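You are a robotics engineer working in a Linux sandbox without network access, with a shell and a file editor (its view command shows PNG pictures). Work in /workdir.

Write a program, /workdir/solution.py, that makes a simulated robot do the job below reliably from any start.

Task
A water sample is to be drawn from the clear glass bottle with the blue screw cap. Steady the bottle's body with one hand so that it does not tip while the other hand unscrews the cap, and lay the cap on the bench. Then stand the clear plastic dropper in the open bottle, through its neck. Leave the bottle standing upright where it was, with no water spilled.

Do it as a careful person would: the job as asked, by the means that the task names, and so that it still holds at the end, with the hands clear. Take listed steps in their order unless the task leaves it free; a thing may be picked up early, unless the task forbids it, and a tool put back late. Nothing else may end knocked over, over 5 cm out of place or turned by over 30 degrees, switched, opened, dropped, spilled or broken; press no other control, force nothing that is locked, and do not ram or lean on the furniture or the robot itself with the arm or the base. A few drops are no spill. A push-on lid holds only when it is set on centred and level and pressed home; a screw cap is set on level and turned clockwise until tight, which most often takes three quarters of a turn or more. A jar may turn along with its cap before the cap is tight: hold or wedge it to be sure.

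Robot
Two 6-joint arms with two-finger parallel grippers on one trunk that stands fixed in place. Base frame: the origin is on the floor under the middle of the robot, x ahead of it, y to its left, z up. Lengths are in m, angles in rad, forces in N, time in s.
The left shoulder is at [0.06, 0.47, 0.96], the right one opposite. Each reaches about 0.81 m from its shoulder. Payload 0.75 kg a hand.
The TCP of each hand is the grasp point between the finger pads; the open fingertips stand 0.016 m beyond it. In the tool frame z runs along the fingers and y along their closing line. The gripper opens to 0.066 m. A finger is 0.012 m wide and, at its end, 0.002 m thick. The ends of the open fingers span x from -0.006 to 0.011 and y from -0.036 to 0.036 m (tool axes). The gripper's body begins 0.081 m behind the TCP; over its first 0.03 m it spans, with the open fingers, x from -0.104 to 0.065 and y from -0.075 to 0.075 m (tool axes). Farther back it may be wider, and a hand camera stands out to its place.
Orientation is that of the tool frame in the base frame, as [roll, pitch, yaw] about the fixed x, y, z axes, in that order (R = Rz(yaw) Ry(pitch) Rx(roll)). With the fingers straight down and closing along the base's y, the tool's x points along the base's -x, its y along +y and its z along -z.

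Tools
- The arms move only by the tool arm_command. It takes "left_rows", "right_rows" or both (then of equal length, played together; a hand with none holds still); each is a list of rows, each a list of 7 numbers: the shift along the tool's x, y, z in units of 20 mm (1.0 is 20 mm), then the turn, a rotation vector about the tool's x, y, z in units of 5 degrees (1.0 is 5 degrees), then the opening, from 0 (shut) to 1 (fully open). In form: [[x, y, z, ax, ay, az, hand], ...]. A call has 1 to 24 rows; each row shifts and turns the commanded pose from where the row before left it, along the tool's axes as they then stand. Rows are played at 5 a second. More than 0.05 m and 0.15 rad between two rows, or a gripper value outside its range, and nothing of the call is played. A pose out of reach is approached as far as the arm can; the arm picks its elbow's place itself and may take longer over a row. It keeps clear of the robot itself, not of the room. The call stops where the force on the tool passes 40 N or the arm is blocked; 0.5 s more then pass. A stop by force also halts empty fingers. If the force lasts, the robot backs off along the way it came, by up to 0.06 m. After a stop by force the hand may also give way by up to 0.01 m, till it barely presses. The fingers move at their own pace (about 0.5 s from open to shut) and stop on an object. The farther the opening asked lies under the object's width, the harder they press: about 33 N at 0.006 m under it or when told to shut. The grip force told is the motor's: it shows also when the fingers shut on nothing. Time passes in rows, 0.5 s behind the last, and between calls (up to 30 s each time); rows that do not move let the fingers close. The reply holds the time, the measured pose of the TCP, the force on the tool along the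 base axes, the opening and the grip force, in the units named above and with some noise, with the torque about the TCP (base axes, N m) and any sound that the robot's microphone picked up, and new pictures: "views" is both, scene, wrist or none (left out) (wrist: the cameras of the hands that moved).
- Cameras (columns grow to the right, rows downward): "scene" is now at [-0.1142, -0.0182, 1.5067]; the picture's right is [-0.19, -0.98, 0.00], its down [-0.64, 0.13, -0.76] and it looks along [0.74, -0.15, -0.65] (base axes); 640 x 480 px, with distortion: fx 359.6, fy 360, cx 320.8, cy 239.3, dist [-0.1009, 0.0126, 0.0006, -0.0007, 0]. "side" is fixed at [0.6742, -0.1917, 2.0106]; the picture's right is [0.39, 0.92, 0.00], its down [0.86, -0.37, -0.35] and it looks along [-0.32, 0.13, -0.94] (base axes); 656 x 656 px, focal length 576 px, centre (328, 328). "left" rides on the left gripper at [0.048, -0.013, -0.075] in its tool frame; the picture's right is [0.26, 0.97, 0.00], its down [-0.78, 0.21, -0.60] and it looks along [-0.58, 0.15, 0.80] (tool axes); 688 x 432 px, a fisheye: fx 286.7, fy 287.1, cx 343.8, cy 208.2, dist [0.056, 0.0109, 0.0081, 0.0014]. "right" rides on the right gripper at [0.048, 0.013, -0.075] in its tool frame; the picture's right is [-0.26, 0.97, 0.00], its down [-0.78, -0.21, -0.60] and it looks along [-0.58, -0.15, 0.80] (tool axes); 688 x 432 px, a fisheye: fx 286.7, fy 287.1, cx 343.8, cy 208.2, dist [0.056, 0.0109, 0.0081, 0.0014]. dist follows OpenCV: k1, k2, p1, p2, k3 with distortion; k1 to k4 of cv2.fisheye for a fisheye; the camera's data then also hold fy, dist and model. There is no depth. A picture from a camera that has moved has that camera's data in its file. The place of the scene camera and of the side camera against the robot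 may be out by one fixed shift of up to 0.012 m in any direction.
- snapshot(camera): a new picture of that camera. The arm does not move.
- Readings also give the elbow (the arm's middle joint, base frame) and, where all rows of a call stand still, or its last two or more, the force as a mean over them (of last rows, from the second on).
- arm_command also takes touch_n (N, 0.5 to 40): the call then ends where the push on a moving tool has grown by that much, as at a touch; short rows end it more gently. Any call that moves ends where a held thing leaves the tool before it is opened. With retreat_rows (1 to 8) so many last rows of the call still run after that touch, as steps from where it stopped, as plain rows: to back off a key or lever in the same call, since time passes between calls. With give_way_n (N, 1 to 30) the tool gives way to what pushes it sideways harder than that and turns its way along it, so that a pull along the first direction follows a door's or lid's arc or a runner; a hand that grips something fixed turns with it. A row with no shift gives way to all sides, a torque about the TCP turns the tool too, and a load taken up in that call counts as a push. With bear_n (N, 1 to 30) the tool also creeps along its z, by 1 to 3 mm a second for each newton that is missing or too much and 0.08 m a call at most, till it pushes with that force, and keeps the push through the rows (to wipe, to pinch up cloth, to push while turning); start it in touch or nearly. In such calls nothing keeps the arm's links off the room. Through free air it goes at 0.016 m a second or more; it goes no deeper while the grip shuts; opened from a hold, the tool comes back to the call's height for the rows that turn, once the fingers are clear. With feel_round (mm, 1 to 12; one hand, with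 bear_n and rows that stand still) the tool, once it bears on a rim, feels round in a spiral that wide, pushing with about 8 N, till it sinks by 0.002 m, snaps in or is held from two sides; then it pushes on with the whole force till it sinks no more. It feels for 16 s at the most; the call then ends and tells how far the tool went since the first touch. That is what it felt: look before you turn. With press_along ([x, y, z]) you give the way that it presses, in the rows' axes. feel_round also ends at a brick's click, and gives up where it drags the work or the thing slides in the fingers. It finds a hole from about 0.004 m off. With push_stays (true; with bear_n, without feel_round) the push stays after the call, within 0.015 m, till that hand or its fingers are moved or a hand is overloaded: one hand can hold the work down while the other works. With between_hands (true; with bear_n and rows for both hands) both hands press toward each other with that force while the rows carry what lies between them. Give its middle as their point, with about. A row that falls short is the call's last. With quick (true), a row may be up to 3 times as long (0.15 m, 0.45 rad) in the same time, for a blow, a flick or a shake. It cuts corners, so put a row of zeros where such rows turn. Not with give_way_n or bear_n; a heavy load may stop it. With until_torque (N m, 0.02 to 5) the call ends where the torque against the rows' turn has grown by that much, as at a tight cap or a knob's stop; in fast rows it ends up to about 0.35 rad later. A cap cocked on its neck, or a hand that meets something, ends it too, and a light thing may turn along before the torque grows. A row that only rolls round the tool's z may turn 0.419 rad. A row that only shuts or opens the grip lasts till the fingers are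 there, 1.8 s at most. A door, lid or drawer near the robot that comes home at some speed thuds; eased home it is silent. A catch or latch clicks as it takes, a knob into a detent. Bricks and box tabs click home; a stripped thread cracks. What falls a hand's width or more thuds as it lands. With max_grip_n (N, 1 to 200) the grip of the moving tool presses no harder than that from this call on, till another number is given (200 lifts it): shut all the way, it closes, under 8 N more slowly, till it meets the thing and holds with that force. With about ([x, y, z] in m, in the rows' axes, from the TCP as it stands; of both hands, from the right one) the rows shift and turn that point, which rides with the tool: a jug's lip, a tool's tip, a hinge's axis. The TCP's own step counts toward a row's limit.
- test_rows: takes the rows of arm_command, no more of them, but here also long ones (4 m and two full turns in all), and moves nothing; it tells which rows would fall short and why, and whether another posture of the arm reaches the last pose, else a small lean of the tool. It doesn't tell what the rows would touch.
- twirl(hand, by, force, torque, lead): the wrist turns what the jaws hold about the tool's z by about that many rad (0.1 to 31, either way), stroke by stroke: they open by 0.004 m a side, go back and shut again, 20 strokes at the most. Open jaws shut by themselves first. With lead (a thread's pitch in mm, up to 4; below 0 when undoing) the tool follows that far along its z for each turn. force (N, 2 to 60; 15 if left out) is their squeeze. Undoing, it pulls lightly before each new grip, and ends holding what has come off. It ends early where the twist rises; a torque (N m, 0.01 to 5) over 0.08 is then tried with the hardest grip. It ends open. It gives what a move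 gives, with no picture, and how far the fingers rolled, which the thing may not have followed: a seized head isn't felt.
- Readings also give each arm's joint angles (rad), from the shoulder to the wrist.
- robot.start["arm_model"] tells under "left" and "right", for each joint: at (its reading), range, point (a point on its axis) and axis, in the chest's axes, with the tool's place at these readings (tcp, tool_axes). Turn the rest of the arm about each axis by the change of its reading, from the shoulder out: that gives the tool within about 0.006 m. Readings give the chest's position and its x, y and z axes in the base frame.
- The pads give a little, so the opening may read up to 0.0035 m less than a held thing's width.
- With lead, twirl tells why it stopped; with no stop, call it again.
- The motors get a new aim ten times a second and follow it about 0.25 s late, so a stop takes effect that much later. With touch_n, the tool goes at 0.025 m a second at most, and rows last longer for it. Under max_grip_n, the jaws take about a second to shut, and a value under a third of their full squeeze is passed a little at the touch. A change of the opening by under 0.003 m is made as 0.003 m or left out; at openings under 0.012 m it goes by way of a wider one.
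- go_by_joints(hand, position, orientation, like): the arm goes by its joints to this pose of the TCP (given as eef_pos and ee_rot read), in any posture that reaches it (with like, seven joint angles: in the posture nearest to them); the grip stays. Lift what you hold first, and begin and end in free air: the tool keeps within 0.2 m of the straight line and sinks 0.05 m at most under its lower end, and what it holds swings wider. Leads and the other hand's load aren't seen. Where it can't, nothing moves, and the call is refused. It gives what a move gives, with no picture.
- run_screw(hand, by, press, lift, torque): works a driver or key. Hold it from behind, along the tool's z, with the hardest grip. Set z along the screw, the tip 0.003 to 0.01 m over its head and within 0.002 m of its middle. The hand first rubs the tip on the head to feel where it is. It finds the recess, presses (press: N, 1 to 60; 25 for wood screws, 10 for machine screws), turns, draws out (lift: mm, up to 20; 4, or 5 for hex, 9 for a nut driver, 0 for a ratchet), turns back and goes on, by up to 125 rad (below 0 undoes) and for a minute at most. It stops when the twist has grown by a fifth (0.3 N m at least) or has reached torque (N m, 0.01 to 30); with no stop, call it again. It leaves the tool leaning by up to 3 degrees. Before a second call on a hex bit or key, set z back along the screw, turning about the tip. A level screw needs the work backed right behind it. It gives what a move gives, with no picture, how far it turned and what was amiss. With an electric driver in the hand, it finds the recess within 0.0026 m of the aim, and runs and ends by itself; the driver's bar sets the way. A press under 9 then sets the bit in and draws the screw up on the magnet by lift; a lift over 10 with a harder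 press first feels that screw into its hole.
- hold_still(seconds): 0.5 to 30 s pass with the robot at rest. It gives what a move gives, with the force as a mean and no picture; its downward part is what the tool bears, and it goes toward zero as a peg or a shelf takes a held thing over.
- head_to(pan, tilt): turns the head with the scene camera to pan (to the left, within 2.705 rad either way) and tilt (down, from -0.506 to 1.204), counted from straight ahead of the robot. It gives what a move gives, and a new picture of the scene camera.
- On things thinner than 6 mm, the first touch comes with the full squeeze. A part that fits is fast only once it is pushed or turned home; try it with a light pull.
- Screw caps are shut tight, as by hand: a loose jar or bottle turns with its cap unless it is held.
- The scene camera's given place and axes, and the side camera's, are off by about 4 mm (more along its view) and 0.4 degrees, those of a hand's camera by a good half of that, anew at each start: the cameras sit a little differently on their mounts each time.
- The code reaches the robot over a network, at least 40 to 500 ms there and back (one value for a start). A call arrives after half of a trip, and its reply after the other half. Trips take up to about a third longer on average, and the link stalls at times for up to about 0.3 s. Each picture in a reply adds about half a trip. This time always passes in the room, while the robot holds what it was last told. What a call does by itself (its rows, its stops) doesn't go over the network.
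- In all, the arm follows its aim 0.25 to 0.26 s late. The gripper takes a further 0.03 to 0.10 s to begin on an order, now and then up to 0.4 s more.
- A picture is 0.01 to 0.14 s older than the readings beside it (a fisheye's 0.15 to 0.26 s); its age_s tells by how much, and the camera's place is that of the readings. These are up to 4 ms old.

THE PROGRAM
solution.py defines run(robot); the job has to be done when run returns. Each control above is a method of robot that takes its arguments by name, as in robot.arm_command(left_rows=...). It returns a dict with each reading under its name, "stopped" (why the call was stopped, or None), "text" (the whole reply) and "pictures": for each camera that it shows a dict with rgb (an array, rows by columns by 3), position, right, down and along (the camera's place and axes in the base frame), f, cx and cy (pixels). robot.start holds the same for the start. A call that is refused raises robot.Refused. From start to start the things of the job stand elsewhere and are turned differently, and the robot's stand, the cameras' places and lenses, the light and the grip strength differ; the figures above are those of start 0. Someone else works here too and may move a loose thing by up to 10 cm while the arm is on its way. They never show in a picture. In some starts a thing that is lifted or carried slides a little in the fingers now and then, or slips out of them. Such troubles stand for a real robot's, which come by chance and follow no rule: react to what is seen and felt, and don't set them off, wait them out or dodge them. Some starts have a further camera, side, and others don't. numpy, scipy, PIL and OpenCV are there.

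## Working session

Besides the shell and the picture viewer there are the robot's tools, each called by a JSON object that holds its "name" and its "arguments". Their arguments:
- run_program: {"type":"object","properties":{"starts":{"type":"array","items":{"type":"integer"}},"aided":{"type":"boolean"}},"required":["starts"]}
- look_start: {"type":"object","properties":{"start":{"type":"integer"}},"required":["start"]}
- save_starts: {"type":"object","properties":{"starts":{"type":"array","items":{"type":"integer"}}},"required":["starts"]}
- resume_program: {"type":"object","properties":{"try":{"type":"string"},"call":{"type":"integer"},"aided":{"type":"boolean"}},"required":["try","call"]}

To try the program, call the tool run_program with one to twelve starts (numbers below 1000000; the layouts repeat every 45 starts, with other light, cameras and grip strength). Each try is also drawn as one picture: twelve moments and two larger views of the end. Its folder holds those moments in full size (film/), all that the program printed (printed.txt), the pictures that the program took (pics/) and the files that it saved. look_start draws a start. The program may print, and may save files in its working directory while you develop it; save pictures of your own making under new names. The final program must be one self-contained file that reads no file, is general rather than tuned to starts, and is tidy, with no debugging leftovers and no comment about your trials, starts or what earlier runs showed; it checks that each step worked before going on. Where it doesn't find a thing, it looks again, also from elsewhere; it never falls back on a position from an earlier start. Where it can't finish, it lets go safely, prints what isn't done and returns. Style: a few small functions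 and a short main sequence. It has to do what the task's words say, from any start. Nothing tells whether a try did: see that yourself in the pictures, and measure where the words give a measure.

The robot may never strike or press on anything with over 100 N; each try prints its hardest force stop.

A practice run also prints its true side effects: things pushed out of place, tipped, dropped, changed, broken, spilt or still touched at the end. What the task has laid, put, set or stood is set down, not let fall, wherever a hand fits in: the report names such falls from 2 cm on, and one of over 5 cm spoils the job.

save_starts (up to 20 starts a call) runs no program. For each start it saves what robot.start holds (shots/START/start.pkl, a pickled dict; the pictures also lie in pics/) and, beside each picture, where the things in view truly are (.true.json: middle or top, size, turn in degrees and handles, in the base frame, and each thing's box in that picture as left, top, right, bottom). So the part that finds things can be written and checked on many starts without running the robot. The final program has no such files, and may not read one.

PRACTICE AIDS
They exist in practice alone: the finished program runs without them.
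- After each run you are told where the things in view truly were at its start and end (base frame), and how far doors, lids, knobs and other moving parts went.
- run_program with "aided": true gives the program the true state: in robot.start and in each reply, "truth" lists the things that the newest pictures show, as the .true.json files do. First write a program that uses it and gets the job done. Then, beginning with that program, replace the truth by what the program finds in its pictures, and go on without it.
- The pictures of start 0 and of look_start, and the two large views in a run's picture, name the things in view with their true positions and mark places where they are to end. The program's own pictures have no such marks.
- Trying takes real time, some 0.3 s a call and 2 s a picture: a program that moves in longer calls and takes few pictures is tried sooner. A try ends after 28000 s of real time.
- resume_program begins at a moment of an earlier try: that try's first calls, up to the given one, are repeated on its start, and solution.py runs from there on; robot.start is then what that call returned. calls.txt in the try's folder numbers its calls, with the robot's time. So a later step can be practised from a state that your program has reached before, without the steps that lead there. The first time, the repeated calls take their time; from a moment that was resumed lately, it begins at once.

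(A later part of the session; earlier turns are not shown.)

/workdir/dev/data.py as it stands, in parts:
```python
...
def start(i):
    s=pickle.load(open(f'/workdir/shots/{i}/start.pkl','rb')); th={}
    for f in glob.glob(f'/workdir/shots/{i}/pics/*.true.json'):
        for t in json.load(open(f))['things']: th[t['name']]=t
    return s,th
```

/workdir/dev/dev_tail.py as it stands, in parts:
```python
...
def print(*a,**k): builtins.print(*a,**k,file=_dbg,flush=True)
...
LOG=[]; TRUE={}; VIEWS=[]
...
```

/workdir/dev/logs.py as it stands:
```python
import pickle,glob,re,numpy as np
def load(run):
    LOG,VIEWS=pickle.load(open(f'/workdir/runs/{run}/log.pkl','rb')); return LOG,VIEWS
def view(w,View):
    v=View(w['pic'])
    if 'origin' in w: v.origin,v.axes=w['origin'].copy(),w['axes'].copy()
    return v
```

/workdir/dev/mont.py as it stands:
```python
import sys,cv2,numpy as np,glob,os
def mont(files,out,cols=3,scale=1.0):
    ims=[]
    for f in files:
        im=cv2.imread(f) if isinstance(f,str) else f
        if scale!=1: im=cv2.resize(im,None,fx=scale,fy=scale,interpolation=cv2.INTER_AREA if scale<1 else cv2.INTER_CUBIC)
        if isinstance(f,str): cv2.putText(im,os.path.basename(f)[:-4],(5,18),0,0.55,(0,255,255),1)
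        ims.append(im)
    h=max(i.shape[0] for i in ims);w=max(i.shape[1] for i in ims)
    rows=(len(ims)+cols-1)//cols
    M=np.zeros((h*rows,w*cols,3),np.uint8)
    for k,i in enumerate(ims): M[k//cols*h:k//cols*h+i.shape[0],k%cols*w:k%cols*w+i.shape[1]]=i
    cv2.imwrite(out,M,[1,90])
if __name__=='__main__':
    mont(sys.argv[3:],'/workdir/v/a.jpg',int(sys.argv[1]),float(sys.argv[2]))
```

```bash
cd /workdir/dev && cat job.py dev_tail.py
```

```text
class Job:
    def __init__(self, robot):
        self.rig = Rig(robot)
        self.arms = [Arm(self.rig, "left"), Arm(self.rig, "right")]
        self.bench = self.bottle = self.dropper = self.cap = None
        self.home = self.first_seen = self.roles = self.keeper = self.load = None
        self.capped = True

    def head_views(self):
        yield self.rig.snapshot("scene")
        for pan, tilt in ((0.35, 0.8), (-0.35, 0.8), (0.0, 0.72)):
            yield View(self.rig.call("head_to", pan=pan, tilt=tilt)["pictures"]["scene"])

    def bottle_in(self, view, guess, reach):
        found, score = locate(view, capped_marks if self.capped else open_marks, guess, reach)
        return found if score > (0.45 if self.capped else 0.3 if np.max(reach) < 0.05 else 0.42) else None

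    def dropper_in(self, view, centre, reach, heading=None):
        score, found = spot_dropper(view, centre, reach, heading, lambda points: self.bench.value(self.bench.bare, points)
                                    & ~view.behind_bottle(points, self.bottle))
        return found if score > (0.38 if heading is None else 0.27) else None

    def find_bottle(self):
        for view in self.head_views():
            found = None if self.capped else self.bottle_in(view, self.bottle, 0.045)
            if found is None:
                found = self.bottle_in(view, np.array([0.5, 0, CAP_LEVEL]), [0.26, 0.38])
            if found is not None:
                self.bottle = at_height(found, CAP_LEVEL)
                self.bench = self.bench or Bench(view, self.bottle)
                return
        raise Failure("the bottle is not in sight")

    def find_dropper(self):
        for view in self.head_views():
            self.dropper = self.dropper_in(view, np.array([0.45, 0, DROPPER_LEVEL]), [0.2, 0.36])
            if self.dropper is not None:
                return
        raise Failure("the dropper is not in sight")

    def sight_bottle(self, arm, reach, needed=True, ranged=True):
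        view = arm.look()
        found = self.bottle_in(view, self.bottle, reach)
        if found is None:
            if needed:
                raise Failure("the bottle is not where it was seen")
            return
        if ranged:
            arm.shift[2] += CAP_LEVEL - found[2]
        else:
            found = view.origin + (found - view.origin) * apart(self.bottle, view.origin) / apart(found, view.origin)
        self.bottle = at_height(found, CAP_LEVEL)

    def take_bottle(self, arm):
        self.leave_bottle()
        arm.reach(*lookout_pose(arm, self.bottle))
        self.sight_bottle(arm, 0.045)
        arm.move(*hold_pose(arm, self.bottle, 0.1, 1.1, 0.7), tries=2)
        self.sight_bottle(arm, 0.02, needed=self.capped)
        arm.move(*hold_pose(arm, self.bottle, 0.06, NECK_LEVEL - 0.008), tries=2)
        if self.capped:
            self.sight_bottle(arm, 0.012, ranged=False)
        else:
            arm.look()
        self.keeper = arm
        self.grip_neck(self.bottle)

    def held_bottle(self):
        p, R = self.keeper.pose()
        return at_height(p + HOLD_DEPTH * R[:, 2], CAP_LEVEL)

    def grip_neck(self, place):
        self.keeper.grip(FULL_OPENING)
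        self.keeper.move(*hold_pose(self.keeper, place), step=0.008, tries=2)
        if not 0.03 < self.keeper.grip(0) < 0.052:
            raise Failure("the bottle's neck is not in the hand")
        self.bottle = self.held_bottle()

    def grip_body(self):
        """The body is wider than the hand opens, so the fingers bear down on its upper end and shut there."""
        arm = self.keeper
        for z in BODY_LEVEL - np.array([0, 0.005, 0.01]):
            arm.grip(0.064)
            arm.move(*hold_pose(arm, self.bottle, z=BODY_LEVEL + 0.02), step=0.004, tries=2)
            arm.move(*hold_pose(arm, self.bottle, z=z), step=0.003, learn=False)
            if arm.grip(0) > 0.06:
                return
        raise Failure("the bottle's body is not in the hand")

    def carry_bottle(self, goal):
        """Lifts the bottle by its neck and stands it at the goal, or short of it as soon as it slides in the fingers."""
        arm, length = self.keeper, apart(self.bottle, goal)
        if length < 0.012:
            return
        z, width = arm.pose()[0][2], arm.reading("width")
        for place in np.linspace(self.bottle, goal, int(length / 0.03) + 2):
            arm.move(*hold_pose(arm, place, z=z + 0.018), step=0.006, tries=2)
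            slid = abs(arm.reading("width") - width) > 0.0006 or arm.pose()[0][2] > z + 0.026
            if slid:
                break
        arm.touch_down(*hold_pose(arm, place, z=z))
        self.bottle = self.held_bottle()
        if slid:
            raise Failure("the bottle slid in the fingers")

    def leave_bottle(self):
        if self.keeper is not None:
            arm, self.bottle, self.keeper = self.keeper, self.held_bottle(), None
            arm.grip(FULL_OPENING)
            arm.rise(NECK_LEVEL)
            arm.move(*hold_pose(arm, self.bottle, 0.06), step=0.008)
            arm.move(*hold_pose(arm, self.bottle, 0.12, 1.13, 0.7))
            arm.park()

    def centre_over_cap(self, arm, roll):
        azimuth = arm.bearing(self.bottle)
        arm.reach(at_height(self.bottle - 0.07 * level(azimuth), 1.13), aim(azimuth, np.pi / 2))
        self.sight_bottle(arm, 0.045)
        arm.move(at_height(self.bottle, 1.085), aim(azimuth, np.pi / 2, roll), step=0.025, tries=2)
        self.sight_bottle(arm, 0.02)
        arm.move(at_height(self.bottle, CAP_LEVEL + 0.01), aim(azimuth, np.pi / 2, roll), step=0.01, tries=3)

    def cap_lifts_off(self, arm):
        (p, R), held = arm.pose(), self.keeper.pose()[0]
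        arm.move(p + 0.015 * UP, R, step=0.004, learn=False)
        if arm.reading("width") > 0.04 and (arm.pose()[0] - p - self.keeper.pose()[0] + held)[2] > 0.009:
            return True
        arm.grip(0.058)
        arm.move(p, R, step=0.004, tries=3)
        return False

    def unscrew(self, arm):
        self.centre_over_cap(arm, STROKE / 2 - 1.2 * arm.side)
        for stroke in range(12):
            if not 0.04 < arm.grip(0) < 0.052:
                raise Failure("the cap is not in the hand")
            arm.roll(-STROKE)
            self.keeper.check_held(0.05, "bottle")
            if stroke >= 3 and self.cap_lifts_off(arm):
                return
            arm.grip(0.058)
            arm.roll(STROKE)
        raise Failure("the cap does not come off")

    def open_bottle(self):
        """Brings the bottle within reach of both hands, takes its cap off and stands it back."""
        if not self.capped:
            return
        self.find_bottle()
        if self.home is None:
            self.find_dropper()
            self.first_seen, self.roles = self.bottle, plan_spot(self.arms, self.bench, self.bottle, self.dropper)
        spot, carrier, holder, twister = self.roles
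        self.take_bottle(carrier)
        if self.home is None:
            self.home = self.bottle
        self.carry_bottle(spot)
        if holder is not carrier:
            self.take_bottle(holder)
        self.grip_body()
        self.unscrew(twister)
        self.capped, self.cap = False, plan_cap_place(twister, self.bench, self.bottle, self.home, self.dropper)
        self.load = twister, cap_poses(twister, self.cap)
        p, R = twister.pose()
        twister.move(p + 0.03 * UP, R, step=0.006)
        twister.move(p + 0.05 * UP - 0.11 * level(twister.bearing(p)), aim(twister.bearing(p), np.pi / 2))
        if holder is carrier:
            self.grip_neck(self.held_bottle())
            self.carry_bottle(self.home)
        self.leave_bottle()

    def set_down(self):
        """Lays what a hand holds at the place that is kept for it; tells whether it was still in the hand."""
        (arm, (above, near, down)), self.load = self.load, None
        if arm.reading("width") > 0.003:
            arm.move(*near, step=0.02, tries=2)
            arm.move(down[0] + 0.012 * UP, down[1], step=0.01, tries=3)
            arm.touch_down(*down)
        width = arm.reading("width")
        if width > 0.003:
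            arm.grip(width + 0.024)
            arm.move(*near, step=0.01)
        arm.move(*above)
        arm.grip(FULL_OPENING)
        arm.park()
        return width > 0.003

    def lay_cap(self):
        if self.load:
            self.load[0].move(*self.load[1][0], step=0.02)
            if not self.set_down():
                raise Failure("the cap slipped from the hand")

    def bottle_off_home(self):
        self.find_bottle()
        return apart(self.bottle, self.first_seen) if self.home is not None else 0

    def return_bottle(self):
        if self.bottle_off_home() > 0.025:
            self.take_bottle(self.roles[1])
            self.carry_bottle(self.home)
            self.leave_bottle()
            if self.bottle_off_home() > 0.04:
                raise Failure("the bottle does not stand where it was")

    def survey_dropper(self, arm):
        """Looks at the dropper from above; tells whether it lies as it was thought to."""
        centre, heading = self.dropper
        arm.reach(*survey_pose(arm, centre))
        view = arm.look()
        self.dropper = self.dropper_in(view, centre, 0.12) or self.dropper_in(view, centre, 0.035, heading)
        if self.dropper is None:
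            raise Failure("the dropper is not where it was seen")
        return apart(self.dropper[0], centre) < 0.045 and np.cos(self.dropper[1] - heading) > 0.97

    def pick_dropper(self, arm, grip):
        above, near, _ = pick_poses(arm, self.dropper, *grip)
        arm.reach(*above)
        arm.move(*near, tries=2)
        self.dropper = self.dropper_in(arm.look(), self.dropper[0], 0.02, self.dropper[1])
        if self.dropper is None:
            raise Failure("the dropper is not where it was seen")
        self.load = arm, pick_poses(arm, self.dropper, *grip)
        p, R = self.load[1][2]
        arm.grip(0.036)
        arm.move(p + 0.012 * UP, R, step=0.01, tries=3)
        arm.touch_down(p, R)
        arm.grip(0)
        arm.move(p + 0.04 * UP, R, step=0.008)
        arm.check_held(0.009 if grip[0] == BULB_GRIP else 0.003, "dropper")

    def take_dropper(self):
        """Takes the dropper by its bulb; where it lies badly for that, a hand first lays it anew."""
        self.find_dropper()
        for patience in np.arange(1, 4, 0.4):
            cost, arm, grip = plan_pick(self.arms, self.dropper, self.bottle)
            if cost > patience:
                _, arm, grip = plan_fetch(self.arms, self.dropper, self.bottle)
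            if not self.survey_dropper(arm):
                arm.park()
                continue
            self.pick_dropper(arm, grip)
            if cost <= patience:
                arm.move(*self.load[1][0])
                return arm, grip[1]
            place = plan_lay(self.arms, arm, grip, self.bench, self.dropper, self.bottle, self.cap)
            self.load = arm, pick_poses(arm, place or self.dropper, *grip)
            self.set_down()
            self.find_dropper()
        raise Failure("the dropper cannot be taken by its bulb")

    def aim_dropper(self, arm, lean, swing):
        """Looks from beside the bottle for its mouth, and for how the dropper sits in the fingers."""
        (grips, axes, oddness), scores, sightings = seats(lean), [], 0
        for aside in (0.04, 0.06, 0.03, 0.0, 0.05, 0.03):
            p, R = insert_poses(arm, self.bottle, lean, swing)[0]
            arm.move(p - aside * arm.side * R[:, 1], R, tries=2)
            arm.check_held(0.003, "dropper")
            view = arm.look()
            scores.append(held_score(view, *arm.pose(), grips, axes))
            found = self.bottle_in(view, self.bottle, 0.045)
            if found is not None:
                self.bottle, sightings = at_height(found, CAP_LEVEL), sightings + 1
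            if sightings == 3:
                best = (np.mean(scores[-3:], axis=0) - oddness).argmax()
                return grips[best], axes[best]
        raise Failure("the bottle is not where it was seen")

    def stem_in_mouth(self, arm):
        view = arm.look()
        mouth = self.bottle_in(view, self.bottle, 0.012)
        return mouth is not None and paled_rim(view, mouth, 0) > 0.005 > paled_rim(view, mouth, np.pi)

    def stand_dropper(self):
        if self.capped:
            raise Failure("the bottle is not open")
        self.find_bottle()
        arm, lean = self.take_dropper()
        swing = plan_insert(arm, self.bottle, lean)[1]
        arm.reach(*insert_poses(arm, self.bottle, lean, swing)[0])
        for _ in range(3):
            seat = self.aim_dropper(arm, lean, swing)
            above, over, entry, halfway, (p, R) = insert_poses(arm, self.bottle, lean, swing, seat)
            arm.move(*over, step=0.006, tries=2)
            arm.look()
            if not arm.touch_down(*entry):
                arm.move(*halfway, step=0.006, learn=False)
                if self.stem_in_mouth(arm):
                    break
            arm.move(*above, step=0.01)
        else:
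            raise Failure("the dropper misses the mouth")
        arm.move(p, R, step=0.006, tries=2)
        self.load = None
        arm.grip(0.04)
        arm.move(p + 0.04 * UP - 0.03 * R[:, 2], R, step=0.008)
        arm.move(p + 0.12 * UP - 0.06 * R[:, 2], R)
        arm.park()

    def let_go(self):
        self.leave_bottle()
        if self.load:
            arm, poses = self.load
            if np.linalg.norm(arm.pose()[0] - poses[1][0]) > 0.07:
                arm.rise(1.1 if arm.pose()[1][2, 2] < -0.7 else 1.22)
                arm.reach(*poses[0])
            self.set_down()
        for arm in self.arms:
            if np.abs(arm.joints() - PARKED).max() > 0.2:
                arm.grip(FULL_OPENING)
                arm.rise(1.12)
                arm.park()

    def attempt(self, step):
        for again in range(6):
            try:
                if again:
                    self.let_go()
                step()
                return True
            except Failure as failure:
                print(f"Trouble: {failure}.")
        return step != self.let_go and not self.attempt(self.let_go) and False


def run(robot):
    job = Job(robot)
    steps = [("unscrew the cap", job.open_bottle), ("lay the cap on the bench", job.lay_cap),
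             ("stand the bottle where it was", job.return_bottle), ("stand the dropper in the bottle", job.stand_dropper),
             ("leave the bottle upright in its place", job.return_bottle)]
    undone = [name for name, step in steps if not job.attempt(step)]
    if undone:
        print("Not done:", "; ".join(undone))


import pickle,builtins,traceback
_dbg=open('dbg.txt','w')
def print(*a,**k): builtins.print(*a,**k,file=_dbg,flush=True)
np.set_printoptions(precision=3, suppress=True, linewidth=220)
LOG=[]; TRUE={}; VIEWS=[]
_call=Rig.call
def call(self,tool,**k):
    r=_call(self,tool,**k); LOG.append((tool,k,{a:b for a,b in r.items() if a!='pictures'}))
    for t in r.get('truth',[]) or []:
        o=TRUE.get(t['name'])
        if o and t['name'] in ('cap','dropper','lab bottle','sponge') and np.linalg.norm(np.subtract(o['centre'],t['centre']))>0.01: print(f'[{len(LOG)}]      ~~',t['name'],o['centre'],'->',t['centre'],t.get('yaw'),t.get('tilt'))
        TRUE[t['name']]=t
    if r.get('stopped'): print(f'[{len(LOG)}] STOP',tool,r['stopped'][:90])
    if 'out of reach' in r.get('text',''): print(f'[{len(LOG)}] REACH',[l for l in r['text'].split('\n') if 'out of reach' in l])
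    if 'sound' in r.get('text','') or 'heard' in r.get('text',''): print(f'[{len(LOG)}] SOUND',[l for l in r['text'].split('\n') if 'sound' in l or 'heard' in l])
    if tool in('snapshot','head_to'):
        VIEWS.append(dict(n=len(LOG),cam=k.get('camera','scene'),pic=list(r['pictures'].values())[0],truth={t['name']:t for t in r.get('truth',[]) or []},known=dict(TRUE)))
    return r
Rig.call=call
def note(a,tag='',p=None,R=None):
    p1,R1=a.pose(); e='' if p is None else 'err %s %s'%(np.round((p1-p)*1e3,1),np.round(np.degrees(rotvec(R1@R.T)),1))
    print(f"[{len(LOG)}] {a.name[0]} {tag}",p1,e,'w',a.reading('width'),'F',np.round(a.reading('contact_force')).astype(int),'b',np.round(a.bias*1e3).astype(int),'t',a.rig.state['time'])
def wrap(cls,name,after):
    f=getattr(cls,name)
    def g(self,*a,**k):
        r=f(self,*a,**k); after(self,r,*a,**k); return r
    setattr(cls,name,g)
def tr(*names): return ' '.join(f"{n} {TRUE[n]['centre']} yaw {TRUE[n].get('yaw')} tilt {TRUE[n].get('tilt')};" for n in names if n in TRUE)
wrap(Arm,'move',lambda s,r,p,R,*a,**k:note(s,'mv',p,R))
wrap(Arm,'travel',lambda s,r,q:(note(s,'travel'),print('      dq',np.round((s.joints()-q)*1e3))))
wrap(Arm,'grip',lambda s,r,w:print(f'[{len(LOG)}]   {s.name[0]} grip {w:.3f} -> {r}'))
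wrap(Arm,'look',lambda s,v:VIEWS[-1].update(origin=v.origin.copy(),axes=v.axes.copy(),pose=s.pose(),width=s.reading('width')))
wrap(Arm,'look',lambda s,v:s.rig.snapshot('scene') if 0.008<s.reading('width')<0.013 else None)
wrap(Arm,'touch_down',lambda s,r,p,R:(print('   TOUCH',r,'%.1f'%((s.pose()[0][2]-p[2])*1e3)),show_tip() if p[2]>1.1 else None))
wrap(Job,'sight_bottle',lambda s,r,arm,*a,**k:print(f'[{len(LOG)}]   bottle',s.bottle,'mount',arm.mount*1e3,'shift %.1f'%(arm.shift[2]*1e3),'twist',np.round(np.degrees(rotvec(arm.twist)),1),tr('lab bottle')))
wrap(Job,'dropper_in',lambda s,r,*a:print(f'[{len(LOG)}]   dropper',r and (r[0],round(np.degrees(r[1]))),tr('dropper')))
def show_tip():
    d=TRUE.get('dropper'); b=TRUE.get('lab bottle')
    if d and b:
        y,t=np.radians([d['yaw'],d['tilt']]); ax=np.array([np.cos(y)*abs(np.cos(t)),np.sin(y)*abs(np.cos(t)),-np.sin(t)])
        tip=np.array(d['centre'])+0.0775*ax
        print('      TIP',np.round((tip-at_height(b['centre'],MOUTH_LEVEL))*1e3),'BULB',np.round((tip-0.13*ax-at_height(b['centre'],MOUTH_LEVEL))*1e3),tr('dropper','lab bottle'))
def fwrap(name,after):
    f=globals()[name]
    def g(*a,**k):
        r=f(*a,**k); after(r,*a,**k); return r
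    globals()[name]=g
fwrap('locate',lambda r,*a:print('   locate %.2f'%r[1],r[0]))
fwrap('spot_dropper',lambda r,*a:print('   dropper score %.2f'%r[0]))
fwrap('paled_rim',lambda r,*a:print('   PALE',a[2],r))
fwrap('plan_spot',lambda r,*a:print('PLAN spot',r[0],r[1].name,r[2].name))
fwrap('plan_fetch',lambda r,*a:print('PLAN fetch',r[0],r[1].name,r[2]))
fwrap('plan_lay',lambda r,*a:print('PLAN lay',r))
fwrap('plan_cap_place',lambda r,*a:print('PLAN cap',r))
fwrap('held_score',lambda r,v,p,R,g,ax:print('      SEAT1 swing %.0f yaw %.1f score %.0f'%(np.degrees(np.arctan2(ax[r.argmax(),2],-ax[r.argmax(),0])),np.degrees(ax[r.argmax(),1]),r.max())))
wrap(Job,'aim_dropper',lambda s,r,arm,lean,swing:print('      SEAT lean %.2f pivot %.0f yaw %.1f aside %.0f'%(lean,np.degrees(np.arctan2(r[1][2],-r[1][0])-lean),np.degrees(r[1][1]),r[0][1]*1e3)))
wrap(Job,'pick_dropper',lambda s,r,arm,grip:print('PICKED',arm.name,grip,arm.reading('width')))
wrap(Job,'stem_in_mouth',lambda s,r,arm:(print('   GUARD',r),show_tip()))
wrap(Job,'carry_bottle',lambda s,r,g:print('CARRIED',s.bottle,tr('lab bottle')))
wrap(Job,'grip_body',lambda s,r:print('BODY',s.keeper.reading('width'),s.keeper.pose()[0][2]))
_run=run
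def run(robot):
    try: (globals().get('experiment') or _run)(robot)
    except Exception as e: print(traceback.format_exc()); builtins.print('EXC',len(LOG),repr(e))
    finally: pickle.dump((LOG,VIEWS),open('log.pkl','wb'))
```

```bash
cd /workdir && ls runs | tail -30 && grep -B14 "TOUCH" runs/017_start33/dbg.txt | grep -v "locate\|~~" | cut -c1-170 | head -120
```

```text
015_start2
015_start20
015_start21
015_start22
015_start23
015_start5
016_start11
016_start2
016_start20
016_start22
016_start23
016_start24
016_start25
016_start26
016_start27
016_start28
016_start29
016_start30
017_start31
017_start32
017_start33
017_start34
017_start35
017_start36
017_start37
017_start38
017_start39
017_start40
017_start41
017_start42
[15] r mv [0.456 0.075 1.052] err [ 0.4 -0.2  0.5] [ 0.4 -0.  -0.1] w 0.0443 F [17 22 -6] b [  0 -41  -7  -9  -8  12] t 27.2
[16] r mv [0.428 0.089 1.051] err [-1.1  0.3 -0.4] [-0.2 -0.   0.2] w 0.0443 F [13 22 -8] b [ -1 -40  -8  -4 -11  12] t 29.1
[17] r mv [0.403 0.103 1.051] err [-0.8  0.9 -0.2] [-0. -0. -0.] w 0.0443 F [  8  15 -11] b [ -4 -41  -6 -15 -12  15] t 31.1
[18] r mv [0.379 0.115 1.051] err [ 1.  -0.6  0. ] [ 0.2 -0.4 -0.1] w 0.0443 F [14 23 -7] b [ -2 -42  -9 -14  -3  15] t 33.1
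[19] r mv [0.377 0.115 1.05 ] err [-0.2 -0.3  1.7] [-0.2 -0.3  0. ] w 0.0443 F [ 3  4 -2] b [ -2 -42  -9 -14  -3  15] t 34.5
[20] r mv [0.377 0.115 1.05 ] err [-0.3 -0.6  3.6] [-0.2 -0.2  0.1] w 0.0443 F [2 4 1] b [ -2 -42  -9 -14  -3  15] t 35.6
[21] r mv [0.377 0.115 1.051] err [-0.2 -0.3  8. ] [ 0.5 -0.3 -0. ] w 0.0443 F [2 2 3] b [ -2 -42  -9 -14  -3  15] t 36.7
   TOUCH True 17.5
--
[60] r mv [0.431 0.088 1.059] err [ 0.9 -0.4  1.1] [ 0.4 -0.5 -0. ] w 0.036 F [4 2 5] b [  2 -31  -1   8  -8   0] t 112.5
[62] r mv [0.456 0.075 1.058] err [ 0.3  0.1 -0. ] [0.2 0.2 0.2] w 0.036 F [-14 -17  -2] b [ -1 -28  -4   9 -18  -8] t 115.7
[63] r mv [0.456 0.074 1.057] err [ 0.3 -0.9  1.7] [ 0.3 -0.4  0.1] w 0.036 F [4 2 5] b [ -1 -28  -4   9 -18  -8] t 117.0
[64] r mv [0.456 0.074 1.052] err [ 0.7 -0.4 -0.9] [ 0.  -0.1 -0.1] w 0.036 F [-2 -5  2] b [ -1 -28  -4   9 -18  -8] t 118.2
[65] r mv [0.456 0.074 1.052] err [ 0.7 -0.5  1.5] [ 0.1 -0.2 -0.2] w 0.036 F [3 2 3] b [ -1 -28  -4   9 -18  -8] t 119.3
[66] r mv [0.456 0.075 1.049] err [ 0.5 -0.3  1.5] [ 0.2 -0.2 -0. ] w 0.036 F [4 3 5] b [ -1 -28  -4   9 -18  -8] t 120.4
[67] r mv [0.456 0.074 1.047] err [ 0.6 -0.4  1.5] [ 0.2 -0.2 -0.2] w 0.036 F [3 2 4] b [ -1 -28  -4   9 -18  -8] t 121.5
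[68] r mv [0.456 0.075 1.045] err [ 0.1 -0.2  1.9] [ 0.1 -0.2 -0.1] w 0.036 F [3 4 4] b [ -1 -28  -4   9 -18  -8] t 122.7
[69] r mv [0.456 0.075 1.042] err [ 0.2 -0.   1.7] [ 0.1 -0.2 -0.1] w 0.036 F [1 2 4] b [ -1 -28  -4   9 -18  -8] t 123.8
[70] r mv [0.456 0.075 1.039] err [0.5 0.3 1.6] [ 0.1 -0.3 -0.1] w 0.036 F [2 4 5] b [ -1 -28  -4   9 -18  -8] t 125.0
[71] r mv [0.456 0.075 1.038] err [0.5 0.4 3. ] [ 0.3 -0.4 -0.1] w 0.036 F [1 2 4] b [ -1 -28  -4   9 -18  -8] t 126.1
[72] r mv [0.456 0.075 1.038] err [0.6 0.5 5.4] [ 0.4 -0.5 -0.2] w 0.036 F [2 4 4] b [ -1 -28  -4   9 -18  -8] t 127.2
   TOUCH True -2.0
--
[76] r mv [ 0.391 -0.021  1.13 ] err [ 0.8 -2.2  0.5] [-0.  -0.2 -0.5] w 0.066 F [-11 -14 -10] b [ -1 -17  -8   5   0  -2] t 135.0
[77] r travel [ 0.294 -0.461  1.161]  w 0.066 F [1 2 5] b [ -3 -10  -2   0   0   3] t 139.5
      dq [ 2. -8. -6.  5.  0. -5.]
[78] l mv [0.435 0.223 1.1  ] err [-1.2  0.1  0.4] [ 0.2  0.4 -0.1] w 0.0443 F [-19  12 -15] b [  5 -14   4  -8 -10   0] t 142.3
[80] l mv [0.468 0.2   0.967] err [-1.9  0.3 -3.4] [0.3 0.7 0.4] w 0.0443 F [11 -5 -3] b [  2 -23   2  -6 -12   4] t 146.2
[83] l mv [0.471 0.199 0.942] err [ 1.1 -0.6  0.3] [-0.1 -0.1 -0.2] w 0.0443 F [-14   8  -2] b [  2 -19   3  -8  -8   4] t 150.4
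[84] l mv [0.469 0.2   0.937] err [-0.6  0.2 -1.9] [-0.1  0.1 -0. ] w 0.0443 F [ 7 -5  5] b [  2 -19   3  -8  -8   4] t 151.7
[85] l mv [0.47  0.2   0.937] err [0.2 0.1 0.4] [-0.2 -0.  -0. ] w 0.0443 F [-14  10  -2] b [  2 -19   3  -8  -8   4] t 152.9
[86] l mv [0.471 0.2   0.936] err [ 1.1 -0.3  2.1] [-0.2 -0.2  0.1] w 0.0443 F [ 5 -4 10] b [  2 -19   3  -8  -8   4] t 154.2
[87] l mv [0.471 0.2   0.936] err [ 1.3 -0.3  4.5] [-0.2 -0.3  0.2] w 0.0443 F [10 -6 15] b [  2 -19   3  -8  -8   4] t 155.3
[88] l mv [0.472 0.2   0.936] err [ 1.6 -0.4  6.9] [-0.2 -0.4  0.3] w 0.0443 F [13 -8 19] b [  2 -19   3  -8  -8   4] t 156.5
   TOUCH True 6.5
--
[100] r travel [ 0.242 -0.123  1.097]  w 0.066 F [ 9 18  8] b [ -3 -23  10   3  -8  -4] t 180.7
      dq [ 1.  5. -9. -1.  2.  2.]
[102] r mv [ 0.273 -0.063  0.986] err [-1.1 -0.2 -0.4] [-0.2 -0.1 -0.1] w 0.066 F [ 3  3 -6] b [ -2 -24   3   5  -7  -3] t 185.0
   dropper score 0.72
[103]   dropper (array([ 0.3  , -0.014,  0.916]), 67) dropper [0.292, -0.006, 0.917] yaw 68.0 tilt 0;
[104]   r grip 0.036 -> 0.036
[105] r mv [ 0.278 -0.068  0.939] err [ 0.2 -0.1  1.2] [ 0.1 -0.3  0.2] w 0.036 F [0 4 7] b [ -3 -20   1   9  -5  -2] t 189.3
[106] r mv [ 0.277 -0.068  0.935] err [-0.7 -0.2 -1.2] [ 0.3  0.1 -0.1] w 0.036 F [-2 -3  3] b [ -3 -20   1   9  -5  -2] t 190.6
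[107] r mv [ 0.277 -0.068  0.933] err [-0.5 -0.6 -1.1] [ 0.   0.4 -0. ] w 0.036 F [-5 -7  2] b [ -3 -20   1   9  -5  -2] t 191.7
[108] r mv [ 0.277 -0.067  0.931] err [-0.1  0.   0. ] [ 0.2  0.2 -0.1] w 0.036 F [2 1 6] b [ -3 -20   1   9  -5  -2] t 193.1
[109] r mv [ 0.277 -0.067  0.929] err [0.1 0.4 0.3] [ 0.2  0.2 -0.1] w 0.036 F [2 4 7] b [ -3 -20   1   9  -5  -2] t 194.2
[110] r mv [ 0.277 -0.067  0.928] err [-0.1 -0.1  2.1] [ 0.2  0.2 -0.1] w 0.036 F [ 6  9 17] b [ -3 -20   1   9  -5  -2] t 195.3
[111] r mv [ 0.277 -0.067  0.928] err [ 0.1 -0.1  4.6] [ 0.3  0.1 -0.1] w 0.036 F [ 5 10 18] b [ -3 -20   1   9  -5  -2] t 196.5
[112] r mv [ 0.277 -0.068  0.928] err [ 0.1 -0.1  7.1] [ 0.5 -0.  -0.3] w 0.0357 F [ 5  8 21] b [ -3 -20   1   9  -5  -2] t 197.6
   TOUCH True 2.5
--
[136] r mv [0.453 0.075 1.199] err [-0.3  0.4  3.6] [ 0.4  0.3 -0.1] w 0.0118 F [ 9 20  4] b [ -1 -21  -9   6  -1  -4] t 235.6
[137] r mv [0.453 0.075 1.197] err [-0.2  0.4  4. ] [ 0.2  0.1 -0.2] w 0.0118 F [ 9 20  3] b [ -1 -21  -9   6  -1  -4] t 236.8
[138] r mv [0.453 0.075 1.194] err [-0.3  0.1  3.9] [ 0.2  0.1 -0.2] w 0.0118 F [10 19  3] b [ -1 -21  -9   6  -1  -4] t 237.9
[139] r mv [0.453 0.075 1.191] err [-0.5  0.   3.2] [ 0.1  0.2 -0.2] w 0.0118 F [11 20  3] b [ -1 -21  -9   6  -1  -4] t 239.0
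[140] r mv [0.453 0.075 1.191] err [-0.6 -0.1  5.4] [ 0.3  0.  -0.1] w 0.0118 F [ 9 16  2] b [ -1 -21  -9   6  -1  -4] t 240.2
[141] r mv [0.453 0.076 1.186] err [-0.2  1.2  2.9] [ 0.5  0.1 -0.1] w 0.0118 F [2 2 5] b [ -1 -21  -9   6  -1  -4] t 241.5
[142] r mv [0.453 0.076 1.179] err [-0.4  0.9 -0.8] [ 0.1  0.  -0.1] w 0.0118 F [11 21  3] b [ -1 -21  -9   6  -1  -4] t 242.8
[143] r mv [0.453 0.076 1.177] err [-0.7  0.5 -0.7] [ 0.1 -0.  -0. ] w 0.0118 F [12 22  1] b [ -1 -21  -9   6  -1  -4] t 244.0
[144] r mv [0.453 0.075 1.177] err [-0.9  0.4  1.8] [ 0.4 -0.  -0. ] w 0.0118 F [11 21  3] b [ -1 -21  -9   6  -1  -4] t 245.1
[145] r mv [0.453 0.076 1.176] err [-1.   1.   2.9] [ 0.3  0.  -0.1] w 0.0118 F [2 4 6] b [ -1 -21  -9   6  -1  -4] t 246.5
[146] r mv [0.453 0.077 1.174] err [-0.7  1.5  3.8] [0.2 0.  0. ] w 0.0118 F [1 2 6] b [ -1 -21  -9   6  -1  -4] t 247.6
[147] r mv [0.454 0.075 1.171] err [-0.1  0.2  2.8] [ 0.4  0.2 -0.4] w 0.0118 F [10 19  3] b [ -1 -21  -9   6  -1  -4] t 248.9
[148] r mv [0.453 0.075 1.169] err [-0.3 -0.1  3.4] [ 0.1  0.  -0.2] w 0.0118 F [10 18  1] b [ -1 -21  -9   6  -1  -4] t 250.0
[149] r mv [0.453 0.076 1.164] err [-0.7  0.5  1.2] [ 0.2  0.2 -0. ] w 0.0118 F [-2 -3  2] b [ -1 -21  -9   6  -1  -4] t 251.4
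   TOUCH False -10.0
```

```bash
cd /workdir && grep -h "TOUCH" runs/017_start*/dbg.txt | awk '{printf "%s %s | ", $2,$3} END{print ""}'; cat dev/t51.py dev/t53.py
```

```text
True 0.0 | True 3.2 | True -0.6 | True 2.7 | True 2.9 | False -7.9 | True -0.3 | True -1.4 | True 0.2 | True 5.8 | True 5.3 | True 4.4 | True -1.5 | False -14.5 | True 17.5 | True -2.0 | True 6.5 | True 2.5 | False -10.0 | True -2.1 | True 5.5 | True 6.3 | True -2.7 | False -9.4 | False -3.7 | True 10.6 | True 6.3 | True 3.0 | False -11.5 | True -4.9 | True 5.6 | True 5.2 | True 26.5 | True -1.3 | True 2.2 | True 4.9 | True 2.0 | False -12.7 | True -2.3 | True 7.1 | True 2.2 | True 14.5 | True 5.3 | True -3.5 | True 0.1 | False -9.0 | True -0.1 | True -2.1 | True -0.2 | True 8.2 | True 14.6 | True 4.9 | False -13.8 | True 0.4 | True -3.6 | True -0.4 | True 3.0 | True 3.0 | True 3.4 | True 3.3 | True 6.2 | False -12.3 | True 0.2 | True -0.2 | True 4.3 | True 3.4 | True 4.1 | True 2.2 | True 2.5 | True 2.9 | False -11.4 | True 1.0 | True -0.6 | True 0.7 | True 2.3 | True 2.5 | True 0.0 | False -9.3 | 
import sys,glob,re
from logs import *
import numpy as np
from scipy.spatial.transform import Rotation
np.set_printoptions(precision=1,suppress=True,linewidth=200,sign=' ')
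rows=[]
for path in sorted(glob.glob('/workdir/runs/01[3-9]_*')+glob.glob('/workdir/runs/0[2-9]?_*')):
    run=path.split('/')[-1]
    if len(sys.argv)>1 and run<sys.argv[1]: continue
    try: txt=open(path+'/dbg.txt').read(); LOG,V=load(run)
    except Exception: continue
    for m in re.finditer(r'SEAT lean (\S+) pivot (\S+) yaw (\S+) aside (\S+)\n(?:.*~~.*\n)*\[(\d+)\] (\w) mv',txt):
        lean,piv,yaw,aside,n,a=m.groups(); n=int(n); name={'l':'left','r':'right'}[a]; T={}
        for tool,k,r in LOG[:n]:
            for t in r.get('truth',[]) or []: T[t['name']]=t
        if 'dropper' not in T: continue
        d=T['dropper']; bo=T['lab bottle']; r=LOG[n-1][2]
        y,t=np.radians([d['yaw'],d['tilt']]); ax=np.array([np.cos(y)*abs(np.cos(t)),np.sin(y)*abs(np.cos(t)),-np.sin(t)])
        tip=np.array(d['centre'])+0.0775*ax; mo=np.array([*bo['centre'][:2],1.046])
        R=Rotation.from_euler('xyz',r[name+'_ee_rot']).as_matrix(); f=R[:,2]*[1,1,0]; f/=np.linalg.norm(f); s=np.cross([0,0,1],f)*(1 if a=='r' else -1); B=np.array([f,s,[0,0,1]])
        print(run[4:].ljust(8),run[:3],a,lean,'piv',piv.rjust(3),'yaw',yaw.rjust(4),'as',aside.rjust(2),'tip',B@(tip-mo)*1e3,'bulb',B@(tip-0.135*ax-mo)*1e3,'hang',(B@ax)[:2]*135,'az %.0f'%np.degrees(np.arctan2(f[1],f[0])),'w',r[name+'_width'])
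        rows.append(np.r_[B@(tip-mo)*1e3,B@(tip-0.135*ax-mo)*1e3,(B@ax)[:2]*135])
rows=np.array(rows); print(rows.mean(0),rows.std(0))
import sys,glob,re
from logs import *
from mont import mont
exec(open('head.py').read()+open('vision.py').read())
ims=[]
for path in sorted(glob.glob('/workdir/runs/017_*')):
    run=path.split('/')[-1]; LOG,V=load(run); txt=open(path+'/dbg.txt').read()
    m=re.search(r'SEAT lean .*\n(?:.*~~.*\n)*\[(\d+)\] (\w) mv',txt)
    if not m: continue
    n=int(m.group(1)); w=[w for w in V if w['n']==n+2][0]; v=View(w['pic']); b=np.array(w['known']['lab bottle']['centre'])
    u,vv=v.project(b+0.13*UP).astype(int)
    im=w['pic']['rgb'][max(vv-75,0):vv+85,u-70:u+70,::-1]; im=cv2.resize(im,None,fx=2.5,fy=2.5,interpolation=cv2.INTER_CUBIC); cv2.putText(im,run[4:],(5,18),0,0.6,(0,255,255),2); ims.append(im)
mont(ims,'../v/a.jpg',4,1)
```

```bash
cd /workdir/dev && python3 t51.py 015
```

```text
start0   015 r 0.35 piv   3 yaw  0.0 as  2 tip [12.8 -2.1 17.5] bulb [ 17.5  -1.7 152.5] hang [-4.7 -0.4] az 57 w 0.0117
start0   015 r 0.35 piv   6 yaw -0.5 as -1 tip [-10.5   2.3  40.1] bulb [   5.9    1.2  174.1] hang [-16.4   1.2] az 57 w 0.0115
start10  015 r 0.17 piv   8 yaw  0.0 as -1 tip [ 2.2 -1.1 18.6] bulb [  9.2  -1.1 153.4] hang [-7.1  0.1] az 28 w 0.0116
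start17  015 r 0.35 piv   1 yaw -1.0 as  1 tip [ 3.9 -9.6 22.5] bulb [  8.4  -8.3 157.5] hang [-4.5 -1.2] az 54 w 0.0118
start18  015 l 0.00 piv   3 yaw  0.5 as  0 tip [  0.7 -17.5  18.7] bulb [  9.4 -14.  153.4] hang [-8.7 -3.6] az -56 w 0.0112
start18  015 l 0.00 piv   3 yaw  0.0 as  0 tip [-8.2  0.6 34.9] bulb [   5.7    3.4  169.2] hang [-13.8  -2.8] az -58 w 0.0116
start19  015 r 0.52 piv   4 yaw -2.0 as  0 tip [ 3.7 -5.5 15.7] bulb [ 13.   -3.6 150.4] hang [-9.2 -1.9] az 20 w 0.0114
start21  015 r 0.00 piv   1 yaw  0.0 as  1 tip [11.8 -0.9 12.6] bulb [  4.8  -0.3 147.4] hang [ 7.  -0.7] az 54 w 0.0116
start23  015 r 0.17 piv   5 yaw  0.0 as  0 tip [  3.6 -19.1   4.7] bulb [ 13.  -19.3 139.4] hang [-9.4  0.2] az 73 w 0.0096
start23  015 r 0.17 piv   3 yaw  3.0 as  2 tip [ 19.5   7.3   8.8] bulb [   8.3    4.   143.3] hang [ 11.3   3.3] az 76 w 0.0096
start23  015 r 0.17 piv   4 yaw  0.5 as  0 tip [  4.  -21.2  15.7] bulb [ 13.4 -21.2 150.4] hang [-9.4 -0.1] az 73 w 0.0118
start23  015 r 0.17 piv  15 yaw  0.0 as  1 tip [-10.3  -3.1  14.3] bulb [   7.7    2.3  147.9] hang [-18.   -5.4] az 75 w 0.0118
start5   015 r 0.17 piv   3 yaw  0.0 as  0 tip [ 8.1 -0.1 19.6] bulb [ 15.2  -0.7 154.4] hang [-7.   0.6] az 12 w 0.0115
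start11  016 r 0.17 piv   2 yaw -0.5 as  1 tip [-4.   0.4 17.6] bulb [  3.   -0.3 152.4] hang [-7.   0.7] az 55 w 0.0118
start2   016 r 0.35 piv  11 yaw  0.0 as  2 tip [-2.2  5.4 21.7] bulb [   7.1    6.3  156.4] hang [-9.4 -0.9] az 54 w 0.0116
start20  016 l 0.35 piv   8 yaw  0.5 as -1 tip [-6.1  0.8 18.8] bulb [   5.2    4.3  153.3] hang [-11.2  -3.5] az -53 w 0.0117
start22  016 l 0.17 piv   0 yaw -0.5 as  0 tip [-3.5  2.9 26.6] bulb [   3.6    2.7  161.4] hang [-7.1  0.3] az -57 w 0.0116
start23  016 r 0.17 piv   4 yaw  0.5 as -1 tip [  6.6   4.9  20.6] bulb [  3.5  -1.4 155.4] hang [ 3.1  6.3] az 75 w 0.0118
start24  016 r 0.00 piv   9 yaw  0.0 as  1 tip [  3.8   1.4  13.5] bulb [   3.8    1.4  148.5] hang [-0.  0.] az 70 w 0.0117
start25  016 r 0.52 piv   1 yaw  1.0 as  2 tip [  8.2   5.1  23.5] bulb [   9.7    3.3  158.5] hang [-1.5  1.8] az 21 w 0.0118
start26  016 r 0.17 piv   5 yaw  0.0 as  2 tip [  7.4   4.1  20.5] bulb [   2.7    3.5  155.5] hang [ 4.7  0.6] az 51 w 0.0118
start26  016 r 0.17 piv  18 yaw  0.0 as  1 tip [-2.2  4.2 17.5] bulb [   2.5    4.2  152.5] hang [-4.7  0. ] az 52 w 0.0115
start27  016 l 0.17 piv   2 yaw  0.0 as  0 tip [-5.4 -0.6 22.6] bulb [   1.5    0.8  157.4] hang [-6.9 -1.5] az -53 w 0.0115
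start28  016 r 0.17 piv  -1 yaw -1.5 as  1 tip [  3.8   4.2  23.5] bulb [   0.9    0.6  158.5] hang [ 3.   3.7] az 45 w 0.0116
start29  016 r 0.70 piv   1 yaw  0.0 as  2 tip [  5.7   5.8  29.6] bulb [  10.9    1.1  164.4] hang [-5.3  4.7] az 58 w 0.0117
start30  016 l 0.17 piv   7 yaw  0.0 as  1 tip [-5.8 -1.6 29.6] bulb [  1.2  -1.2 164.4] hang [-7.1 -0.5] az -25 w 0.0115
start31  017 r 0.17 piv   4 yaw  0.0 as  1 tip [-5.1  0.6 23.7] bulb [   4.2    1.9  158.4] hang [-9.3 -1.3] az 56 w 0.0115
start32  017 r 0.00 piv   0 yaw -1.5 as  1 tip [ 0.3 -1.7 15.5] bulb [  4.8  -0.4 150.5] hang [-4.5 -1.4] az 18 w 0.0113
start32  017 r 0.00 piv  -1 yaw -0.5 as  0 tip [  3.6   0.1  16.5] bulb [  8.3  -0.1 151.5] hang [-4.7  0.2] az 18 w 0.0113
start33  017 r 0.00 piv   0 yaw  0.0 as  0 tip [  1.2   4.3  16.5] bulb [   2.9    2.7  151.5] hang [-1.8  1.6] az 33 w 0.0118
start34  017 r 0.00 piv   3 yaw  0.0 as  0 tip [  5.9   4.5  21.6] bulb [  1.4  -0.9 156.4] hang [ 4.6  5.4] az 11 w 0.0118
start35  017 r 0.17 piv   3 yaw -0.5 as  1 tip [-1.8  2.3 17.5] bulb [   2.9    2.9  152.5] hang [-4.7 -0.6] az 64 w 0.0116
start37  017 r 0.00 piv   4 yaw  0.0 as  0 tip [  1.8   0.8  14.5] bulb [   1.8    0.8  149.5] hang [-0.  0.] az 67 w 0.0117
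start38  017 l 0.17 piv   3 yaw -0.5 as  1 tip [-0.5 -3.6 24.6] bulb [   2.9    2.6  159.4] hang [-3.4 -6.2] az -48 w 0.0118
start39  017 l 0.17 piv   1 yaw -0.5 as  0 tip [-0.2 -0.4 19.5] bulb [   2.6    3.3  154.5] hang [-2.9 -3.7] az -12 w 0.0116
start40  017 r 0.35 piv   6 yaw -0.5 as  1 tip [-0.3  2.6 23.6] bulb [  6.2  -0.1 158.4] hang [-6.5  2.7] az 17 w 0.0112
start41  017 r 0.17 piv   0 yaw  0.0 as  1 tip [-1.9  0.8 21.5] bulb [   0.4    0.8  156.5] hang [-2.4  0. ] az 54 w 0.0118
start42  017 r 0.00 piv  -1 yaw  0.0 as  0 tip [-0.9  0.4 22.5] bulb [ -0.9   0.4 157.5] hang [-0.  0.] az 25 w 0.0118
[  1.3  -0.6  20.2   5.9  -0.5 155.   -4.6  -0.1] [ 6.2  6.4  6.5  4.4  5.8  6.4  6.   2.6]
```

```bash
cd /workdir && for d in runs/017_*; do echo $d $(grep -A1 "TOUCH" $d/dbg.txt | grep TIP | cut -c1-50) ; done; cat dev/logs.py dev/t50.py
```

```text
runs/017_start31 TIP [ 1. -4. -12.] BULB [ 3. 3. 117.] d
runs/017_start32 TIP [ -1. 0. -12.] BULB [ 2. 3. 117.] d TIP [ 5. 4. -23.] BULB [ 5. 4. 107.] d
runs/017_start33 TIP [ 0. 4. -23.] BULB [ 0. 4. 107.] d
runs/017_start34 TIP [ 5. 5. -16.] BULB [ 1. -0. 113.] d
runs/017_start35 TIP [ -3. -1. -22.] BULB [ -1. 4. 107.] d
runs/017_start36
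runs/017_start37 TIP [ 1. 1. -27.] BULB [ 3. 2. 102.] d
runs/017_start38 TIP [ 2. 4. -13.] BULB [ 0. -3. 116.] d
runs/017_start39 TIP [ -2. -1. -24.] BULB [ 1. -4. 105.] d
runs/017_start40 TIP [ -1. 3. -18.] BULB [ 6. 3. 111.] d
runs/017_start41 TIP [ 0. -2. -20.] BULB [ 1. -0. 109.] d
runs/017_start42 TIP [ -2. 1. -17.] BULB [ -2. -1. 112.] d
import pickle,glob,re,numpy as np
def load(run):
    LOG,VIEWS=pickle.load(open(f'/workdir/runs/{run}/log.pkl','rb')); return LOG,VIEWS
def view(w,View):
    v=View(w['pic'])
    if 'origin' in w: v.origin,v.axes=w['origin'].copy(),w['axes'].copy()
    return v
import sys
from logs import *
import numpy as np
np.set_printoptions(precision=1,suppress=True,linewidth=200)
run,a,b=sys.argv[1],int(sys.argv[2]),int(sys.argv[3])
LOG,V=load(run); T={}
for n,(tool,k,r) in enumerate(LOG,1):
    for t in r.get('truth',[]) or []: T[t['name']]=t
    if a<=n<=b:
        d=T['dropper']; bo=T['lab bottle']
        y,t=np.radians([d['yaw'],d['tilt']]); ax=np.array([np.cos(y)*abs(np.cos(t)),np.sin(y)*abs(np.cos(t)),-np.sin(t)])
        tip=np.array(d['centre'])+0.0775*ax; m=np.array([*bo['centre'][:2],1.046])
        print(n,tool,len(k.get('right_rows',k.get('left_rows',[]))),'tip',(tip-m)*1e3,'bulb',(tip-0.135*ax-m)*1e3,d['yaw'],d['tilt'],bo['centre'],bo.get('tilt'),r.get('right_eef_pos'),r.get('right_contact_force'))
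```

```bash
cd /workdir/dev && cat > t54.py <<'E'
import sys,glob,re
from logs import *
from mont import mont
exec(open('head.py').read()+open('vision.py').read())
ims=[]
for path in sorted(glob.glob('/workdir/runs/017_*'))[:10]:
    run=path.split('/')[-1]; LOG,V=load(run); txt=open(path+'/dbg.txt').read()
    m=re.search(r'SEAT lean .*\n(?:.*~~.*\n)*\[(\d+)\] (\w) mv',txt)
    if not m: continue
    n=int(m.group(1)); w=[w for w in V if w['n']==n+1][0]
    im=w['pic']['rgb'][100:,144:544,::-1].copy(); cv2.putText(im,run[4:],(5,18),0,0.6,(0,255,255),2); ims.append(im)
mont(ims,'../v/a.jpg',3,1.2)
E
python3 t54.py; python3 -c "
import pickle;s=pickle.load(open('/workdir/shots/0/start.pkl','rb'));print([k for k in s]); print(s['head pan, tilt'])"
```

```text
['stopped', 'text', 'time', 'left_eef_pos', 'left_ee_rot', 'left_contact_force', 'left_wrist_torque', 'left_width', 'left_finger_force', 'left_joint angles', 'left_elbow', 'right_eef_pos', 'right_ee_rot', 'right_contact_force', 'right_wrist_torque', 'right_width', 'right_finger_force', 'right_joint angles', 'right_elbow', 'chest position', 'chest axes', 'head pan, tilt', 'pictures', 'arm_model']
[-0.194, 0.709]
```

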